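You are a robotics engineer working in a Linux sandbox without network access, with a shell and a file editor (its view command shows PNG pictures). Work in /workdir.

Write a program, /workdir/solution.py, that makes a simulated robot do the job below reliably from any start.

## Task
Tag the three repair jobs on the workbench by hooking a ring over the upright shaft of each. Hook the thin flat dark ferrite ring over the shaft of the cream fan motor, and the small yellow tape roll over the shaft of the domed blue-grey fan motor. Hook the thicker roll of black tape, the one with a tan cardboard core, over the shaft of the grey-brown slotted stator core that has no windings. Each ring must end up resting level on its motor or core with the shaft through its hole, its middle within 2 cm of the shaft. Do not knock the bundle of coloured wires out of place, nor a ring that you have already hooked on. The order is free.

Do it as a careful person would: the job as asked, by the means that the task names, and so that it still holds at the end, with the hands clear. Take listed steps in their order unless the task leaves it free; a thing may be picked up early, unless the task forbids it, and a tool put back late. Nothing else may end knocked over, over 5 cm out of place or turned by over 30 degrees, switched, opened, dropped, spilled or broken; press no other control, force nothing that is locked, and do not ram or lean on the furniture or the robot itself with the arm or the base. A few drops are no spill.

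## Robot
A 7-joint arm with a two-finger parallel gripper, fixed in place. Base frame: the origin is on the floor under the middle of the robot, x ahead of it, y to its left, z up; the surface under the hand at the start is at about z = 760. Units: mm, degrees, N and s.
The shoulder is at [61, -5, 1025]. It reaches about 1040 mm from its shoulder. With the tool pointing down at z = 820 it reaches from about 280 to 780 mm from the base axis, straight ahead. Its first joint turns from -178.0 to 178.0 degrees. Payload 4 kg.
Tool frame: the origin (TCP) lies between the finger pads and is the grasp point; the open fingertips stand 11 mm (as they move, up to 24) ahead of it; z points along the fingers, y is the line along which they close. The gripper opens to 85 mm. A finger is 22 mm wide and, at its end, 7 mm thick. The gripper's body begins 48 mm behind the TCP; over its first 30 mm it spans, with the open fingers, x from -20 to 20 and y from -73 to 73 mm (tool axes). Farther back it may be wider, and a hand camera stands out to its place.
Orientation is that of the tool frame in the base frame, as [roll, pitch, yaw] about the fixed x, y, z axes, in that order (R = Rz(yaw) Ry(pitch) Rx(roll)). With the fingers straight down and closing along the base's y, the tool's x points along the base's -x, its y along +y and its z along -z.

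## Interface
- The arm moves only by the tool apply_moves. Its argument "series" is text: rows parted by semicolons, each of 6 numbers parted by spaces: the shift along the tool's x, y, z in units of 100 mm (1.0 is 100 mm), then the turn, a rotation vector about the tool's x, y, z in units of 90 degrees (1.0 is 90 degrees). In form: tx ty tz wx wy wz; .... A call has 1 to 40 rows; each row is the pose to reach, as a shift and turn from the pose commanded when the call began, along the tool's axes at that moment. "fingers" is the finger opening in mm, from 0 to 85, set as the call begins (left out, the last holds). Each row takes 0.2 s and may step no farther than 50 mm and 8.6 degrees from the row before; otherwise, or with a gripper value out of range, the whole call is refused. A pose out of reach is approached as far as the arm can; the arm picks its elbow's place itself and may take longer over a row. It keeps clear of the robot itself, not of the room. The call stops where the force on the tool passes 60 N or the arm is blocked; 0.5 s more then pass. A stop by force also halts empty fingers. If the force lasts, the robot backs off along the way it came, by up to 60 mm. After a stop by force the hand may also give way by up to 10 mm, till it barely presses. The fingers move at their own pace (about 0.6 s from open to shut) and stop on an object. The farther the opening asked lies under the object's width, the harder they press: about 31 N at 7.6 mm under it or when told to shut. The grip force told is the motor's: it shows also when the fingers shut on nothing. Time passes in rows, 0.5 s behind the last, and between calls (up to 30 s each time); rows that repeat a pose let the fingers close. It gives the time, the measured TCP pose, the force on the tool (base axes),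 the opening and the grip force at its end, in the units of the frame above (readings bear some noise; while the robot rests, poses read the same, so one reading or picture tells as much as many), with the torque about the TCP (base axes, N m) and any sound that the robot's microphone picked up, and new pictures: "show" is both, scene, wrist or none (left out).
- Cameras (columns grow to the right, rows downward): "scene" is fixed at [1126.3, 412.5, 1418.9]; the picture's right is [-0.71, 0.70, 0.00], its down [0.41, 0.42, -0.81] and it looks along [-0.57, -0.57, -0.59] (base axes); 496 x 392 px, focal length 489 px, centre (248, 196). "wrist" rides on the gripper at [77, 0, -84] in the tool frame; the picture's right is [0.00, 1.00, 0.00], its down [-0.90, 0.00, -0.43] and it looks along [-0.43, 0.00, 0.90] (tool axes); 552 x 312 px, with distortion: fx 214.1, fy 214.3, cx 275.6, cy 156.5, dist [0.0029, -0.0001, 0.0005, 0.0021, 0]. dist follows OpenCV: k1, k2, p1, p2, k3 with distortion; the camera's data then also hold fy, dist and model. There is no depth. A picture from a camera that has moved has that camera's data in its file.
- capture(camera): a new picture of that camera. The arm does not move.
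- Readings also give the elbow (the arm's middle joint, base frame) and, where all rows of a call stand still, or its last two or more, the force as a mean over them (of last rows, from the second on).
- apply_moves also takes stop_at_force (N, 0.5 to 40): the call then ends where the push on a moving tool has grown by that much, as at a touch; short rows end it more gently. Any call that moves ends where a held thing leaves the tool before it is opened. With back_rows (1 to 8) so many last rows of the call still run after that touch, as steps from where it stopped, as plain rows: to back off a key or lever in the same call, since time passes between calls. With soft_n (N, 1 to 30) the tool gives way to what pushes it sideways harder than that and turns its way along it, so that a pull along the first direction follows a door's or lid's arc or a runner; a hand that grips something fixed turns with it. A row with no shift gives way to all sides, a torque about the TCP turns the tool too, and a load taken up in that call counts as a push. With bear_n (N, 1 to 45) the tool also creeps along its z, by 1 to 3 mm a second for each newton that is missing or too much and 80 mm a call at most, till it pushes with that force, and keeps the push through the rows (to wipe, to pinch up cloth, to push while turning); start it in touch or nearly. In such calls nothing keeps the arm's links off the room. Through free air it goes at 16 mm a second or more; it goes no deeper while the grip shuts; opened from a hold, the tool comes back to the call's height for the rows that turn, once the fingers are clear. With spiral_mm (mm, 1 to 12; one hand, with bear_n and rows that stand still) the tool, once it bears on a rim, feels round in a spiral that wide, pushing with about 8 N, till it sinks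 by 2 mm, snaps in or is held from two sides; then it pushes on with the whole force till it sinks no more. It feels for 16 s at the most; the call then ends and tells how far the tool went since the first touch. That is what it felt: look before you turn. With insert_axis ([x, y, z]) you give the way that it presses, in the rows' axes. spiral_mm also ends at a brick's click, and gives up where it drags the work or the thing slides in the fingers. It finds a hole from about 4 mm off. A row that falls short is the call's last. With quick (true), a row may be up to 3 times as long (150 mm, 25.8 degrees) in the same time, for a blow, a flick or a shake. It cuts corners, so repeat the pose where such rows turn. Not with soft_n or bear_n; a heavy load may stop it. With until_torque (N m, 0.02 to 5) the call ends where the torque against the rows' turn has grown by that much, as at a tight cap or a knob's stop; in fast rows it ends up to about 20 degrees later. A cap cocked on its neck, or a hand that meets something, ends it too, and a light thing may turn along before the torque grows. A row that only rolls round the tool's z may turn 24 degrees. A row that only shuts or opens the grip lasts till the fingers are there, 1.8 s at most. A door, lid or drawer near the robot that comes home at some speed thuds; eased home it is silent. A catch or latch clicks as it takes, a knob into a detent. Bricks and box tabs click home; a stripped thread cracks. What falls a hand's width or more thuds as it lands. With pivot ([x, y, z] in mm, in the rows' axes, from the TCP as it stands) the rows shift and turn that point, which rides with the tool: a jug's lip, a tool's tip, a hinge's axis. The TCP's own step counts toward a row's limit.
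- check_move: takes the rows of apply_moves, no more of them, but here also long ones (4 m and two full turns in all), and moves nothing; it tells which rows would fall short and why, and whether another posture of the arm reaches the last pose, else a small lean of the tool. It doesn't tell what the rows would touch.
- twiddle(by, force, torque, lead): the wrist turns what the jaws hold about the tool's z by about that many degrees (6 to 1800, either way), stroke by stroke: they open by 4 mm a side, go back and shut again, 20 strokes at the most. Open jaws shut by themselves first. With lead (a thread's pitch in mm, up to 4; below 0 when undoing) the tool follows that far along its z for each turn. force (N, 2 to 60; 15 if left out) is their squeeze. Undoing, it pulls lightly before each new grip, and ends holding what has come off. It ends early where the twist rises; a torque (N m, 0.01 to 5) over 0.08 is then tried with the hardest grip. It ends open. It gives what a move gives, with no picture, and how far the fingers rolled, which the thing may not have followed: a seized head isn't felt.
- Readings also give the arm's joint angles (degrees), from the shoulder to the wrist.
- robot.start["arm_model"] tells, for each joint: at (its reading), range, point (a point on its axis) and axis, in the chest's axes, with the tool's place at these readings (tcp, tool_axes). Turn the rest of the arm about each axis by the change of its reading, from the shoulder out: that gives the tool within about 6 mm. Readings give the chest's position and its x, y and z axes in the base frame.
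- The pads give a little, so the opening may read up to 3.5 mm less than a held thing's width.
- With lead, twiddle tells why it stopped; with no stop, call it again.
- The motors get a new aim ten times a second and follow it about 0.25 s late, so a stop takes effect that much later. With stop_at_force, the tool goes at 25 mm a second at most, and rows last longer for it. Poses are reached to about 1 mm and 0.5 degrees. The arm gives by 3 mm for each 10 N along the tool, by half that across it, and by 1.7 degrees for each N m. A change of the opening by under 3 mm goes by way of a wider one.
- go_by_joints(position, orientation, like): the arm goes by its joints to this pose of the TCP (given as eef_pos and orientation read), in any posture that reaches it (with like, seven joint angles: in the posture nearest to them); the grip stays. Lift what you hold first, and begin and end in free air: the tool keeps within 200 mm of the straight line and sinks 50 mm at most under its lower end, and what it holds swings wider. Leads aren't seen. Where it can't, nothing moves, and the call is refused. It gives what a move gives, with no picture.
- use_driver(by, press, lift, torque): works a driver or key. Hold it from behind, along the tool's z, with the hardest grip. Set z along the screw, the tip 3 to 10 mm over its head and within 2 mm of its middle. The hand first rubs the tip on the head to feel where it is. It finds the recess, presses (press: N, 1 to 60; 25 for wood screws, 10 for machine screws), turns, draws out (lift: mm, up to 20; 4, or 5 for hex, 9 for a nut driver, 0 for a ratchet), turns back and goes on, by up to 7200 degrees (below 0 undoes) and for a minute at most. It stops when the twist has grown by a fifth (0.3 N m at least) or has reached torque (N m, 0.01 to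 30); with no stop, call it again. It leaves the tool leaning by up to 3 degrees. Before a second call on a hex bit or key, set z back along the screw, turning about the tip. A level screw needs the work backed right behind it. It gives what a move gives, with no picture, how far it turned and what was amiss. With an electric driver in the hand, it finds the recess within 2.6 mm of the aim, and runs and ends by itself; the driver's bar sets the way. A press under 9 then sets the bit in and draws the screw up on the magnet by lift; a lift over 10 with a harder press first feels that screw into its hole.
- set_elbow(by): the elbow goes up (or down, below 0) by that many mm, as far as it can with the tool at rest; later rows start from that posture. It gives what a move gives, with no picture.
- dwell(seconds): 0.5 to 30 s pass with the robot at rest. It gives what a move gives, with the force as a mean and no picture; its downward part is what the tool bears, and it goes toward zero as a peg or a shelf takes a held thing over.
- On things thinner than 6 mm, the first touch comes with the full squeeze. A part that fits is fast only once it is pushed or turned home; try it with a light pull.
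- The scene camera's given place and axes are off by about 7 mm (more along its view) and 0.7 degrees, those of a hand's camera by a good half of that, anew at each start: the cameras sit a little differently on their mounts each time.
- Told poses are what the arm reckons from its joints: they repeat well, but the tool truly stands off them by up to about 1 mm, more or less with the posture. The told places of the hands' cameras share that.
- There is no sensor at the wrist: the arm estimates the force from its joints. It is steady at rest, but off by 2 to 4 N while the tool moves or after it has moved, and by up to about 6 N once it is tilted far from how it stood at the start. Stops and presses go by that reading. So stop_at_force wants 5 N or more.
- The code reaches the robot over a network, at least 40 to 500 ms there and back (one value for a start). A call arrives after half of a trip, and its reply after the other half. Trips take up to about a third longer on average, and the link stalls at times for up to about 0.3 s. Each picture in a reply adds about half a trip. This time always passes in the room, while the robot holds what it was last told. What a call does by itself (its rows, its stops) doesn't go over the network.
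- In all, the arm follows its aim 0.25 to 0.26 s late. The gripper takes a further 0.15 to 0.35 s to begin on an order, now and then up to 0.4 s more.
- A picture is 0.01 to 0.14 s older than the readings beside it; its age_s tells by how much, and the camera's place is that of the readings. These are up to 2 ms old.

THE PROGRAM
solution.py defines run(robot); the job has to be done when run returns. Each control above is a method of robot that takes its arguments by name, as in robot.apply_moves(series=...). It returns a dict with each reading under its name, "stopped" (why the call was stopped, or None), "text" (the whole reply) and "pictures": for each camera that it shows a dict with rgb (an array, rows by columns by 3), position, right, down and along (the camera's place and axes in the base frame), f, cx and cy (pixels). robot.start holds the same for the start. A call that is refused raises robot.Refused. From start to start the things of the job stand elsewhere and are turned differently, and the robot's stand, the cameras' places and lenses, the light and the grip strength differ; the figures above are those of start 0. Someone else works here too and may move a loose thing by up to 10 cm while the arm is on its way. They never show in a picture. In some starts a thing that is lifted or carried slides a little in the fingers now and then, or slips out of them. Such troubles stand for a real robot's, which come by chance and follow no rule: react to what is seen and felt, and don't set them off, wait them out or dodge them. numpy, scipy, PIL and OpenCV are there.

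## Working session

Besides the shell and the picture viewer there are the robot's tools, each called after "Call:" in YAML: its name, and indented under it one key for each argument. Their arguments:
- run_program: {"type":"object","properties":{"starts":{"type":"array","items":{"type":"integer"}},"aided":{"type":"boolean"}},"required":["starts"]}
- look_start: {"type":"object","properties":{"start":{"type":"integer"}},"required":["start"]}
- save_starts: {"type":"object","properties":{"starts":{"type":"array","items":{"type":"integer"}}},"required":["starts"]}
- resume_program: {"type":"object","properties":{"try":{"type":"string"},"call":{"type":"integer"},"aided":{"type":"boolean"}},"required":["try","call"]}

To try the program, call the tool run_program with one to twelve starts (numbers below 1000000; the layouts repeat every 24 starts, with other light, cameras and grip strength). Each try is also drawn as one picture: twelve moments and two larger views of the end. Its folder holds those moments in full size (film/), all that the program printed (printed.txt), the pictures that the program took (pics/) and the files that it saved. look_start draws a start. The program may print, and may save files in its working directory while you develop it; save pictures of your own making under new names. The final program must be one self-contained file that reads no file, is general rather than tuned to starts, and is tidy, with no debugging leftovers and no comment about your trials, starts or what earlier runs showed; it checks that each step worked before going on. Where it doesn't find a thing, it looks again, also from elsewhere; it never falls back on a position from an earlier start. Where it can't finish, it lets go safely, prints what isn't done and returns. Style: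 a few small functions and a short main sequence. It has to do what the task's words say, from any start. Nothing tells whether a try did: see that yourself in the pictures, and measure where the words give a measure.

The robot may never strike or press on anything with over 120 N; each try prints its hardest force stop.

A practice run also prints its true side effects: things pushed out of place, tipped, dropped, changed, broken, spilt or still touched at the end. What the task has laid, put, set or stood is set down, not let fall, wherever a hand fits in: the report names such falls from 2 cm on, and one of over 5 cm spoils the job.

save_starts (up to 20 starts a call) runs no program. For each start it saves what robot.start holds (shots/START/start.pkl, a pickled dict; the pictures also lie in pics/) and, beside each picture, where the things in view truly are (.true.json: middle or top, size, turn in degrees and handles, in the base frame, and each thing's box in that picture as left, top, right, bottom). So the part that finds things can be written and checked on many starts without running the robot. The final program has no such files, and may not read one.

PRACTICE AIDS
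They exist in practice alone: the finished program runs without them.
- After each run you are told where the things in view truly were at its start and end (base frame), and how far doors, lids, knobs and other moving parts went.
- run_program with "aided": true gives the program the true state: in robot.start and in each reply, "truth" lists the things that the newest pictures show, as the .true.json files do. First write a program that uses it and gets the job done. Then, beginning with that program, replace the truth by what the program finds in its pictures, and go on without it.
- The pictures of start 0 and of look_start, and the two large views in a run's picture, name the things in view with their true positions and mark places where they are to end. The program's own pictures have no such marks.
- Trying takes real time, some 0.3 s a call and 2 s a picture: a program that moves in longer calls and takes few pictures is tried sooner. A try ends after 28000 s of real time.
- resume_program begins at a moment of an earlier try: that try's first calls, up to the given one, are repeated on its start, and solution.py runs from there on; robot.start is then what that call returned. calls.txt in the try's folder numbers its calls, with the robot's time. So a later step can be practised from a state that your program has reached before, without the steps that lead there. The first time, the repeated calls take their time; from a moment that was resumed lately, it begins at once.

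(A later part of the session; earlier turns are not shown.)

```bash
cd /workdir; cat dev/main.py
```

```text
"""Hooks three rings over the shafts of two fan motors and a stator core."""
import itertools
from dataclasses import dataclass

import cv2
import numpy as np
from scipy import ndimage, signal
from scipy.optimize import least_squares
from scipy.spatial.transform import Rotation

UP = np.array([0.0, 0.0, 1.0])
BENCH, CLEAR = 762.0, 955.0  # heights of the work surface and of the TCP in transit
SHOULDER, REACH, WRIST = np.array([60.0, 0.0, 1025.0]), 725.0, 309.5
CAMERA = np.array([77.0, 0.0, -84.0])
CAMERA_AXES = Rotation.from_euler("YZ", [-25.5, 90], degrees=True).as_matrix()
PLAY, SQUEEZE = 10.0, 12.0  # finger opening over and under a ring's width
ROOMY, TIGHT = 8.0, 3.0  # clearance of the hand that is ample, and the least allowed
LEVEL = ((0, 0),)

# Places to look from: ahead of and beside the target, turn, tilt and height of the hand.
SURVEY = ((-40, 0, 0, 25, 1050), (-40, 110, -45, 25, 1020), (-150, 60, 20, 38, 1020), (-150, -60, -20, 38, 1020),
          (-40, -110, 45, 25, 1020), (0, 0, 0, 5, 1000), (40, 0, 0, 25, 1000))
CLOSE_UP = tuple((ahead, side, 0, 25, 945) for ahead, side in ((-55, 0), (-55, 35), (-55, -35), (-90, 5), (-20, -5)))


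@dataclass(frozen=True)
class Shape:
    """A round thing, placed by a pose: the middle of its top face and two slopes in degrees.

    Circles are (radius, rise over that face, depth of the dark wall under it: negative if it faces
    in). Bands are (radius, colour) on that face. Seat and shaft are rises over it, too.
    """
    name: str
    height: float
    circles: tuple
    bands: tuple
    seat: float = 0
    shaft: float = 0
    slots: float = 0

    @property
    def radius(self):
        return self.circles[0][0]


# Colours are logarithms: green against the picture's mean, red over green, green over blue.
DARK, TAN, OCHRE = (-0.3, 0.01, 0.02), (0.1, 0.10, 0.17), (0.1, 0.16, 0.32)
IVORY, SLATE, BROWN = (0.45, 0.10, 0.23), (0.1, -0.07, 0.02), (-0.1, 0.13, 0.13)
FERRITE = Shape("ferrite ring", 8, ((31.5, 0, 8), (13.4, 0, -8)), ((18.5, DARK), (26, DARK)))
YELLOW = Shape("yellow tape roll", 30, ((21.5, 0, 0), (16.6, 0, 0)), ((19, OCHRE),))
BLACK = Shape("black tape roll", 19, ((31, 0, 19), (20.4, 0, 0), (17.2, 0, 0)), ((26, DARK), (18.8, TAN)))
CREAM = Shape("cream fan motor", 54, ((78, 0, 0), (47, 22, 0)), ((70, IVORY), (45, IVORY)), seat=48, shaft=81)
GREY = Shape("blue-grey fan motor", 54, ((83, 0, 0), (66, 3, 0), (51, 19, 0)), ((74, SLATE), (45, SLATE)),
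             seat=40, shaft=80)
STATOR = Shape("stator core", 86, ((50, 0, 0),), ((33, BROWN), (47.5, BROWN)), shaft=43, slots=43)
JOBS = {FERRITE: CREAM, YELLOW: GREY, BLACK: STATOR}


class Setback(Exception):
    """A step did not work."""


# ---------------------------------------------------------------- geometry

def heading(azimuth):
    return np.stack([np.cos(np.radians(azimuth)), np.sin(np.radians(azimuth)), 0 * azimuth], -1)


def bearing(point):
    return np.degrees(np.arctan2(point[1] - SHOULDER[1], point[0] - SHOULDER[0]))


def apart(a, b):
    return np.hypot(a[0] - b[0], a[1] - b[1])


def circle(radius, count=48):
    return radius * heading(np.arange(count) * 360 / count)


def sloped(slopes):
    return Rotation.from_rotvec([*slopes, 0], degrees=True)


def lean(azimuth, tilt):
    """Fingers down and tilted toward the azimuth, with the camera on that side."""
    return Rotation.from_euler("xyz", [180, -tilt, azimuth], degrees=True)


def within_reach(position, rotation):
    """The position, drawn in toward the robot as far as the arm's length demands."""
    wrist = position - rotation.apply([0, 0, WRIST]) - SHOULDER
    excess = np.hypot(*wrist[:2]) - np.sqrt(REACH ** 2 - wrist[2] ** 2)
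    return position - max(excess, 0) * heading(bearing(wrist + SHOULDER))


def tip_length(opening):
    """How far the fingertips stand ahead of the TCP: they advance as they shut."""
    return np.sqrt(57.15 ** 2 - (opening / 2 - 5) ** 2) - 32.1


def finger_sections(opening):
    """Cross sections (z, half width in x, inner y, outer y) of one finger, from its tip back."""
    tip, y = tip_length(opening), opening / 2
    return np.array([(tip, 11, y, y + 7), (tip - 5, 11, y, y + 7), (tip - 7, 11, y, y + 14),
                     (tip - 34, 11, y, y + 25), (tip - 38, 19, y, y + 27),
                     (tip - 47, 19, y - 6, y + 31), (-85, 19, 5, 68)])


def hand_points(opening):
    """Points on the fingers, the gripper's body and the camera, in the tool frame."""
    sections = finger_sections(opening)
    sections = np.vstack([np.linspace(a, b, int((a[0] - b[0]) / 5) + 2) for a, b in zip(sections, sections[1:])])
    fingers = [(x, side * y, z) for z, half, inner, outer in sections for side in (-1, 1)
               for x in np.linspace(-half, half, 4) for y in np.linspace(inner, outer, 3)]
    body = [circle(39 if z > -140 else 50, 24) + z * UP for z in range(-80, -200, -12)]
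    camera = [CAMERA + (x, y, 5) for x in (-30, -15, 0, 15) for y in range(-50, 51, 10)]
    return np.vstack([fingers, *body, camera])


def hand_pose(pose, azimuth, tilt, opening, depth):
    """The hand's pose that has the fingertips' lower corners so deep under the middle of a ring."""
    rotation = sloped(pose[3:]) * lean(azimuth, tilt)
    corner = pose[:3] - sloped(pose[3:]).apply(4 * heading(azimuth) + depth * UP)
    return corner - rotation.apply([-11, 0, tip_length(opening)]), rotation


# ---------------------------------------------------------------- pictures

class View:
    """One picture without its lens distortion, and the geometry that ties it to the base frame."""

    def __init__(self, picture, opening=None, mount=np.zeros(6)):
        self.position = np.array(picture["position"])
        self.told = np.column_stack([picture["right"], picture["down"], picture["along"]])
        self.lens = np.array([[picture["f"], 0, picture["cx"] - 0.5],
                              [0, picture.get("fy", picture["f"]), picture["cy"] - 0.5], [0, 0, 1]])
        maps = cv2.initUndistortRectifyMap(self.lens, np.array(picture.get("dist", np.zeros(5)), float), None,
                                           self.lens, picture["rgb"].shape[1::-1], cv2.CV_32FC1)
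        self.rgb = cv2.remap(picture["rgb"], *maps, cv2.INTER_CUBIC, borderMode=cv2.BORDER_REPLICATE)
        self.correct(mount)
        self.tone = cv2.GaussianBlur(np.log(self.rgb.astype(np.float32) + 20), (0, 0), 0.7)
        if opening is not None:
            self.hide_fingers(opening)
        self.tone -= np.nanmean(self.tone)

    def correct(self, mount):
        """Applies the camera's shift (mm) and turn (degrees) on its mount."""
        self.origin = self.position + self.told @ mount[:3]
        self.to_image = self.lens @ (self.told @ Rotation.from_rotvec(mount[3:], degrees=True).as_matrix()).T
        self.to_ray = np.linalg.inv(self.to_image)

    def pixels(self, points):
        scaled = (points - self.origin) @ self.to_image.T
        return scaled[..., :2] / np.maximum(scaled[..., 2:], 1)

    def rays(self, pixels):
        return pixels @ self.to_ray[:, :2].T + self.to_ray[:, 2]

    def read(self, pixels):
        """The tones at a grid of pixels; NaN where they are out of sight."""
        return cv2.remap(self.tone, pixels.astype(np.float32), None, cv2.INTER_LINEAR, borderValue=(np.nan,) * 4)

    def warp(self, to_ray, size):
        """The tones on a grid whose (column, row, 1) the matrix turns into rays from this camera."""
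        return cv2.warpPerspective(self.tone, self.to_image @ to_ray, size, borderValue=(np.nan,) * 4,
                                   flags=cv2.INTER_LINEAR | cv2.WARP_INVERSE_MAP)

    def hide(self, points):
        """Blanks out what the hull of these points covers."""
        mask = np.zeros(self.tone.shape[:2], np.uint8)
        cv2.fillConvexPoly(mask, cv2.convexHull(self.pixels(points).round().astype(np.int32)), 1)
        self.tone[cv2.dilate(mask, np.ones((5, 5))) > 0] = np.nan

    def hide_fingers(self, opening):
        sections = finger_sections(opening)
        for side, pair in itertools.product((-1, 1), zip(sections, sections[1:])):
            corners = np.array([(x, side * y, z) for z, half, *ys in pair for x in (-half, half) for y in ys])
            self.hide(self.position + (corners - CAMERA) @ CAMERA_AXES @ self.told.T)


def calibrate(views):
    """The hand camera's error on its mount, from features that several views share."""
    sift, features, pairs = cv2.SIFT_create(contrastThreshold=0.02, enable_precise_upscale=True), [], []
    for view in views:
        grey = cv2.cvtColor(view.rgb, cv2.COLOR_RGB2GRAY)
        keys, codes = sift.detectAndCompute(grey, np.isfinite(view.tone[..., 0]).astype(np.uint8))
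        if len(keys) > 8:
            features.append((view, np.array([key.pt for key in keys]), codes))
    for (a, at_a, codes_a), (b, at_b, codes_b) in itertools.combinations(features, 2):
        links = np.array([(best.queryIdx, best.trainIdx) for best, other in
                          cv2.BFMatcher().knnMatch(codes_a, codes_b, k=2) if best.distance < 0.7 * other.distance])
        if len(links) > 8 and np.linalg.norm(a.origin - b.origin) > 25:
            pairs.append((a, b, at_a[links[:, 0]], at_b[links[:, 1]]))

    def misses(mount):
        for view in views:
            view.correct(mount)
        out = [mount[:3] / 8, mount[3:] / 0.8]
        for a, b, at_a, at_b in pairs:
            normal, ray = np.cross(b.origin - a.origin, a.rays(at_a)), b.rays(at_b)
            out.append((normal * ray).sum(1) / np.linalg.norm(normal @ b.to_ray[:, :2], axis=1))
        return np.concatenate(out)

    mount = least_squares(misses, np.zeros(6), loss="cauchy", f_scale=0.5).x
    misses(mount)
    return mount


# ---------------------------------------------------------------- finding round things

def grain(image):
    """The direction of edges, as complex numbers of twice the angle."""
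    dy, dx = np.gradient(image, axis=(0, 1))
    return ((dx + 1j * dy) ** 2).sum(-1) * (1 / ((dx * dx + dy * dy).sum(-1) + 0.008))


def colour_match(image, colour):
    red, green, blue = np.moveaxis(image, -1, 0)
    return np.exp(-0.5 * (((green - colour[0]) / 0.5) ** 2 + ((red - green - colour[1]) / 0.09) ** 2
                          + ((green - blue - colour[2]) / 0.11) ** 2))


def likeness(views, shape, pose, span, cell):
    """The best score of the shape within the span around a pose and in its plane, and that pose."""
    axes, rim = sloped(pose[3:]).as_matrix().T, int(shape.radius / cell) + 4
    half = int(span / cell) + rim
    across, corner = cell * axes[:2].T, pose[:3] - half * cell * (axes[0] + axes[1])
    x, y = np.meshgrid(*[np.arange(-rim, rim + 1) * cell] * 2)

    def around(images, radius, waves=0):
        mean = np.nansum(images, 0) / np.maximum(np.isfinite(images).sum(0), len(images) / 2)
        band = np.exp(-0.5 * ((np.hypot(x, y) - radius) / (0.7 * cell)) ** 2)
        return signal.correlate(mean, band / band.sum() * np.exp(1j * waves * np.arctan2(y, x)), "valid", "fft")

    flats = {rise: [view.warp(np.c_[across, corner + rise * axes[2] - view.origin], (2 * half + 1,) * 2)
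                    for view in views] for rise in {rise for _, rise, _ in shape.circles}}
    grains = {rise: [grain(flat) for flat in flats[rise]] for rise in flats}
    edges = [around(grains[rise], radius, 2).real for radius, rise, _ in shape.circles]
    if shape.slots:
        edges.append(around(np.abs(grains[0]), shape.slots).real ** 2)
    colours = [around([colour_match(flat, colour) for flat in flats[0]], radius).real for radius, colour in shape.bands]
    score = np.prod([np.prod(np.maximum(cues, 0), 0) ** (1 / len(cues)) for cues in (edges, colours)], 0)
    row, column = np.unravel_index(score.argmax(), score.shape)
    return score[row, column], np.r_[corner + across @ (column + rim, row + rim), pose[3:]]


def outline(view, shape, pose):
    """Pixels along the shape's edges as this view would see them, and the edges' normals."""
    outward, axis = sloped(pose[3:]).apply(circle(1)), sloped(pose[3:]).apply(UP)
    points = []
    for radius, rise, wall in shape.circles:
        rim = pose[:3] + radius * outward + rise * axis
        wall_shows = wall * ((view.origin - rim) * outward).sum(1, keepdims=True) > 0
        points.append(rim - abs(wall) * wall_shows * axis)
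    pixels = view.pixels(np.array(points))
    normals = (view.pixels(points + np.cross(axis, outward)) - pixels)[..., ::-1] * [1, -1]
    return pixels.reshape(-1, 2), (normals / np.linalg.norm(normals, axis=-1, keepdims=True)).reshape(-1, 2)


def nearest_edges(view, pixels, normals, window):
    """The picture's edges next to these pixels, and their weights: NaN where out of sight."""
    steps = np.arange(-6, 6.01, 0.2)
    profile = view.read(pixels[:, None] + steps[:, None] * normals[:, None])
    strength = np.linalg.norm(ndimage.gaussian_filter1d(profile, 2, axis=1, order=1), axis=2)
    known = np.nan_to_num(strength)
    peaks = known * (known == ndimage.maximum_filter1d(known, 5, axis=1))
    best = (peaks * np.exp(-0.5 * (steps / window) ** 2)).argmax(1)
    weights = np.minimum(peaks[np.arange(len(best)), best] / 0.024, 1) + 0 * strength[:, len(steps) // 2]
    return pixels + steps[best, None] * normals, normals, weights


def refine(views, shape, guess):
    """Fits the pose to the pictures' edges; also gives the share of the outline that agrees."""
    pose, stiffness = guess, np.array([0.01, 0.01, 0.05] + [50 if shape.shaft else 0.15] * 2)
    for window in (2.5, 1.5, 1.0):
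        at, normals, weights = map(np.concatenate, zip(*[
            nearest_edges(view, *outline(view, shape, pose), window) for view in views]))
        seen = np.isfinite(weights)

        def misses(trial):
            return ((np.vstack([outline(view, shape, trial)[0] for view in views]) - at) * normals).sum(1)[seen]

        pose = least_squares(lambda trial: np.r_[weights[seen] * np.arcsinh(misses(trial) / 0.4),
                                                 stiffness * (trial - guess)],
                             pose, loss="soft_l1", xtol=1e-5, ftol=1e-3).x
    return ((abs(misses(pose)) < 1) * weights[seen]).sum() / max(seen.sum(), len(seen) / 3), pose


def find(views, shape, near, span, tops, slopes=LEVEL):
    """The shape's pose within the span around a point, trying these heights and slopes; or None."""
    score, pose = max((likeness(views, shape, np.r_[near[:2], top, slope], span, 2.0)
                       for top, slope in itertools.product(tops, slopes)), key=lambda fit: fit[0])
    share, pose = refine(views, shape, pose)
    note("find", shape.name, score, share, pose)  # DEV
    return pose if score > 0.14 and share > 0.5 else None


def seek(views, shape, near, span):
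    """Looks for the shape on the bench, and for a ring also on top of or leaning on other things."""
    top = BENCH + shape.height
    pose = find(views, shape, near, span, [top] if shape.shaft else [top, top + 9])
< truncated lines 304-393 >
... also suits the shaft."""
    picks = best_azimuths(space, ring, pose, straight=15)
    tilt = max(picks, key=lambda tilt: min(picks[tilt][0], placings[tilt][0]) + 0.1 * (picks[tilt][0] + placings[tilt][0]))
    return *picks[tilt], tilt


def plan_drag(space, ring, pose, placings):
    """The (merit, azimuth, way) of the best pull that brings a hemmed-in ring into the open."""
    hand, options = hand_points(0), [(-np.inf, 0, 0)]
    for azimuth, length in itertools.product(bearing(pose) + np.arange(-50, 51, 10), (45, 65)):
        position, rotation = hand_pose(pose, azimuth, 30, 0, 4.5)
        path = -np.linspace(0, length, 6)[:, None] * heading(azimuth)
        room = min(min(space.hand_clearance(hand, position + shift, rotation, 15) for shift in path),
                   space.clearance(pose[:3] - 3 * UP + circle(ring.radius) + path[1:, None]) + TIGHT)
        if room > TIGHT:
            merit = plan_grip(space, ring, pose + np.r_[path[-1], 0, 0], placings)[0]
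            options.append((min(merit, room) + 0.1 * (merit + min(room, 2 * ROOMY)), azimuth, length))
    return max(options)


def seat_pose(points, ring, post, place):
    """Where the ring is to lie: around the shaft, but shunning what stands close beside it."""
    pose = place + np.r_[(post.seat + ring.height) * UP, 0, 0]
    away = place[:2] - points[points[:, 2] > place[2] + post.seat + 15, :2]
    distance = np.linalg.norm(away, axis=1)
    away = away[(distance > 16) & (distance < ring.radius + 12)]
    note("beside", len(away), away.mean(0) if len(away) else 0)  # DEV
    if len(away) > 250:
        pose[:2] += 4 * away.mean(0) / np.linalg.norm(away.mean(0))
    return pose


# ---------------------------------------------------------------- the arm

class Arm:
    """The robot's moves in the base frame, and its newest readings."""

    def __init__(self, robot):
        self.robot, self.mount = robot, None
        self.update(robot.start)

    def update(self, reply):
        self.reply, self.position = reply, np.array(reply["eef_pos"], float)
        self.rotation = Rotation.from_euler("xyz", reply["orientation"], degrees=True)

    def face(self, point):
        """Takes up an elbow-up posture toward the point, with the camera on the far side."""
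        azimuth = float(bearing(point))
        self.update(self.robot.go_by_joints(position=(SHOULDER + 560 * heading(azimuth) + 40 * UP).tolist(),
                                            orientation=[180, -25, azimuth], like=[azimuth, 30, 0, 60, 0, 65, 0]))

    def glide(self, position, rotation=None, step=40, hold=1, **options):
        """Moves toward a pose as directly as the arm's reach allows; tells whether it was not stopped."""
        back = self.rotation.inv()
        shift = position - self.position
        turn = np.zeros(3) if rotation is None else (back * rotation).as_rotvec(degrees=True)
        count = min(int(max(np.linalg.norm(shift) / step, np.linalg.norm(turn) / 6)) + 1, 40 - hold)
        rows = []
        for share in np.minimum(np.arange(1, count + hold + 1) / count, 1):
            turned = self.rotation * Rotation.from_rotvec(share * turn, degrees=True)
            goal = within_reach(self.position + share * shift, turned)
            rows.append(" ".join(f"{n:.5f}" for n in (*back.apply(goal - self.position) / 100, *share * turn / 90)))
        try:
            self.update(self.robot.apply_moves(series="; ".join(rows), **options))
        except self.robot.Refused as refusal:
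            raise Setback(refusal) from refusal
        return not self.reply["stopped"]

    def move(self, position, rotation=None, **options):
        if not self.glide(position, rotation, **options):
            raise Setback(self.reply["stopped"])

    def lower(self, position, rotation, step):
        """Feels its way down to a pose, and gives the height that is left where it meets something."""
        self.glide(position, rotation, step=step, stop_at_force=6)
        return self.position[2] - position[2]

    def rise(self, height=CLEAR):
        if self.position[2] < height - 20:
            self.move(np.r_[self.position[:2], height], step=20)

    def travel(self, position, rotation, height=CLEAR, **options):
        """Goes up, and across to the spot over a position."""
        self.rise(height)
        self.move(within_reach(np.r_[position[:2], height], rotation), rotation, step=30, **options)

    def set_fingers(self, opening):
        self.move(self.position, hold=4, fingers=opening)

    def holds(self, ring):
        return abs(self.reply["gripper_width"] - 2 * ring.radius + 1) < 4 and self.reply["grip_force"] > 8

    def look(self, position, rotation, **options):
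        self.move(within_reach(position, rotation), rotation, step=30, hold=2, show="wrist", **options)
        return View(self.reply["pictures"]["wrist"], self.reply["gripper_width"],
                    np.zeros(6) if self.mount is None else self.mount)

    def look_around(self, point, spots):
        self.rise()
        azimuth = bearing(point)
        return [self.look(np.r_[point[:2], height] + ahead * heading(azimuth) + side * heading(azimuth + 90),
                          lean(azimuth + turn, tilt), fingers=85) for ahead, side, turn, tilt, height in spots]


# ---------------------------------------------------------------- knowing where things are

class Bench:
    """Where the motors, the core and the rings were last seen."""

    def __init__(self, arm):
        self.arm, self.places = arm, {}
        scene = View(arm.reply["pictures"]["scene"])
        aim = scene.origin + scene.told[:, 2] * (BENCH - scene.origin[2]) / scene.told[2, 2]
        self.middle = np.median([likeness([scene], post, np.r_[aim[:2], BENCH + post.height, 0, 0], 600, 3.0)[1][:3]
                                 for post in JOBS.values()], 0)

    def survey(self, wanted):
        """Looks over the bench from above, and farther afield until the wanted thing is found."""
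        for ahead, side in ((-30, 0), (-60, 220), (-60, -220), (-220, 0)):
            centre = self.middle + ahead * heading(bearing(self.middle)) + side * heading(bearing(self.middle) + 90)
            views = self.arm.look_around(centre, SURVEY)
            if self.arm.mount is None:
                self.arm.mount = calibrate(views)
                note("mount", self.arm.mount)  # DEV
            for shape in (*JOBS, *JOBS.values()):
                if shape not in self.places and (pose := seek(views, shape, centre, 350)) is not None:
                    self.places[shape] = pose
            if wanted in self.places:
                return
        raise Setback(f"the {wanted.name} is nowhere to be seen")

    def inspect(self, shape, spots=CLOSE_UP):
        """Measures a thing's pose from right above it, following it if it has moved; gives the views."""
        for _ in range(4):
            if shape not in self.places:
                self.survey(shape)
            last = self.places.pop(shape)
            views = self.arm.look_around(last, spots)
            pose = find(views, shape, last, 20, [last[2]], [last[3:]])
            pose = seek(views, shape, last, 150) if pose is None else pose
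            if pose is not None:
                self.places[shape] = pose
                if apart(pose, last) < 25:
                    return views
        raise Setback(f"the {shape.name} could not be measured")

    def is_hooked(self, ring):
        """Whether the ring is seen to rest level on its seat, around the shaft."""
        post = JOBS[ring]
        if {ring, post} <= self.places.keys() and apart(self.places[ring], self.places[post]) > 60:
            return False
        views, place = self.inspect(post, CLOSE_UP[1:3]), self.places[post]
        top = place[2] + post.seat + ring.height
        pose = find(views, ring, place, 20, [top - 4, top + 4])
        if pose is None:
            return False
        self.places[ring] = pose
        return apart(pose, place) < 12 and abs(pose[2] - top) < 8 and np.hypot(*pose[3:]) < 12


# ---------------------------------------------------------------- handling the rings

def approach(arm, ring, pose, azimuth, tilt, opening, depth):
    """Brings the fingertips down at a ring after a last look at it; gives its pose as then seen."""
    position, rotation = hand_pose(pose, azimuth, tilt, opening, depth)
    arm.travel(position, rotation, fingers=2 * ring.radius + PLAY)
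    above = within_reach(position + 70 * UP, rotation)
    seen = find([arm.look(above, rotation)], ring, pose, 10, [pose[2]], [pose[3:]])
    if seen is None or apart(seen, pose) > 5:
        raise Setback(f"the {ring.name} has moved")
    pose = np.r_[seen[:2], pose[2:]]
    position, rotation = hand_pose(pose, azimuth, tilt, opening, depth)
    arm.set_fingers(opening)
    if arm.lower(position + 10 * UP, rotation, step=5) > 5 or arm.lower(position, rotation, step=1.5) > 7:
        raise Setback(f"the fingers met something over the {ring.name}")
    return pose


def drag(arm, ring, pose, azimuth, length):
    """Slides a ring back with the corner of the shut fingers in its hole; gives its new pose."""
    approach(arm, ring, pose, azimuth, 30, 0, 4.5)
    way = -length * heading(azimuth)
    arm.glide(arm.position + way - 4 * heading(azimuth), step=4, stop_at_force=8)
    arm.move(arm.position + 3 * heading(azimuth) + 15 * UP)
    return pose + np.r_[way, 0, 0]


def pick(arm, ring, pose, azimuth, tilt):
    """Takes a ring by its outside, a thin one after touching its support; gives it in the tool frame."""
    width = 2 * ring.radius
    pose = approach(arm, ring, pose, azimuth, tilt, width + PLAY, ring.height + 3 if ring.height < 12 else grip_depth(ring) + 1)
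    advance = arm.rotation.apply([0, 0, tip_length(width) - tip_length(width + PLAY)])
    arm.move(arm.position - advance + 0.8 * UP)
    arm.set_fingers(width - SQUEEZE)
    if not arm.holds(ring):
        raise Setback(f"the fingers missed the {ring.name}")
    return arm.rotation.inv().apply(pose[:3] - arm.position) * [1, 0, 1]


def sight(arm, view, ring, held, post, place):
    """From one picture: the held ring's place in the tool frame, and how far the post is off its place."""
    guess = arm.position + arm.rotation.apply(held)
    pose = find([view], ring, guess, 16, guess[2] + np.array([-8, -3, 2]))
    if pose is None or np.hypot(*pose[3:]) > 16:
        raise Setback(f"the {ring.name} has slipped in the fingers")
    view.hide(pose[:3] + np.vstack([circle(ring.radius + 1), circle(ring.radius + 1) - ring.height * UP]))
    share, seen = refine([view], post, place)
    note("sight", share, seen)  # DEV
    if share < 0.5 or apart(seen, place) > 5:
        raise Setback(f"the {post.name} has moved")
    return arm.rotation.inv().apply(pose[:3] - arm.position), np.r_[(seen - place)[:2], 0]


def feel_down(arm, ring, position, rotation):
    """Lowers the held ring to its seat, trying a little to the side wherever it catches."""
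    for nudge in (np.zeros(3), *circle(1.5, 4), *circle(3, 6)):
        arm.move(np.r_[(position + nudge)[:2], arm.position[2] + 4], rotation)
        left = arm.lower(position + nudge - 8 * UP, rotation, step=2.5) - 8
        note("left", left, nudge)  # DEV
        if not arm.holds(ring):
            raise Setback(f"the {ring.name} has slipped from the fingers")
        if left < 7:
            return
    raise Setback(f"the {ring.name} does not go down over the shaft")


def put_on_shaft(arm, ring, held, post, place, seat, rotation):
    """Carries the ring over the shaft, takes aim and sets it on its seat."""
    hover = np.r_[seat[:2], place[2] + post.shaft + ring.height + 12] - rotation.apply(held)
    arm.travel(hover, rotation, height=hover[2] + 20)
    held, error = sight(arm, arm.look(hover, rotation), ring, held, post, place)
    feel_down(arm, ring, seat[:3] + error - rotation.apply(held), rotation)


def let_go(arm, ring):
    arm.set_fingers(2 * ring.radius + PLAY)
    arm.rise()


def put_back(arm, position, rotation):
    """Sets the held ring down where it was taken."""
    arm.travel(position, rotation, height=CLEAR + 15)
    arm.move(position + 40 * UP, rotation, step=20)
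    arm.lower(position - 3 * UP, rotation, step=2.5)


def make_room(arm, bench, ring, placings, post_points):
    """Finds a grip on the ring with room for the hand, pulling the ring into the open if need be."""
    for _ in range(3):
        points, pose = np.vstack([surface(bench.inspect(ring)), post_points]), bench.places[ring]
        if np.hypot(*pose[3:]) < 10:
            pose[3:] = 0
        space = Space(points, ring, pose, bench.places)
        merit, azimuth, tilt = plan_grip(space, ring, pose, placings)
        note("grip", merit, azimuth, tilt, placings[tilt], space=space)  # DEV
        if merit < ROOMY - 3 and pose[2] - ring.height < BENCH + 5:
            better, *pull = plan_drag(space, ring, pose, placings)
            note("drag", better, pull)  # DEV
            if better > merit + 2:
                bench.places[ring] = drag(arm, ring, pose, *pull)
                continue
        if merit > 0:
            return pose, azimuth, tilt
    raise Setback(f"there is no room to take the {ring.name}")


def hook(arm, bench, ring):
    """Takes one ring and sets it over its shaft."""
    post = JOBS[ring]
    points, place = surface(bench.inspect(post)), bench.places[post]
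    seat = seat_pose(points, ring, post, place)
    space = Space(points, ring, seat, bench.places)
    placings = best_azimuths(space, ring, seat, straight=post.shaft - post.seat + 10)
    note("placings", [(t, *v) for t, v in placings.items()], space=space)  # DEV
    pose, azimuth, tilt = make_room(arm, bench, ring, placings, points[apart(points.T, place) < post.radius - 10])
    held = pick(arm, ring, pose, azimuth, tilt)
    taken_at = arm.position, arm.rotation
    try:
        put_on_shaft(arm, ring, held, post, place, seat, lean(placings[tilt][1], tilt))
    except Setback:
        if arm.holds(ring):
            put_back(arm, *taken_at)
        raise
    finally:
        bench.places[ring] = np.r_[arm.position + arm.rotation.apply(held), 0, 0]
        let_go(arm, ring)


def attempt(step, *arguments):
    """The step's result, or False after a setback."""
    try:
        return step(*arguments)
    except Setback as setback:
        print(f"Setback: {setback}")
        return False


def run(robot):
    arm = Arm(robot)
    bench = Bench(arm)
    arm.face(bench.middle)
    undone = list(JOBS)
    for _ in range(3):
        for ring in undone:
            for _ in range(4):
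                attempt(hook, arm, bench, ring)
                if attempt(bench.is_hooked, ring):
                    break
        undone = [ring for ring in reversed(JOBS) if not attempt(bench.is_hooked, ring)]
        if not undone:
            break
    arm.glide(np.r_[arm.position[:2], CLEAR + 100])
    for ring in undone:
        print(f"Not done: the {ring.name} is not on the {JOBS[ring].name}.")
```

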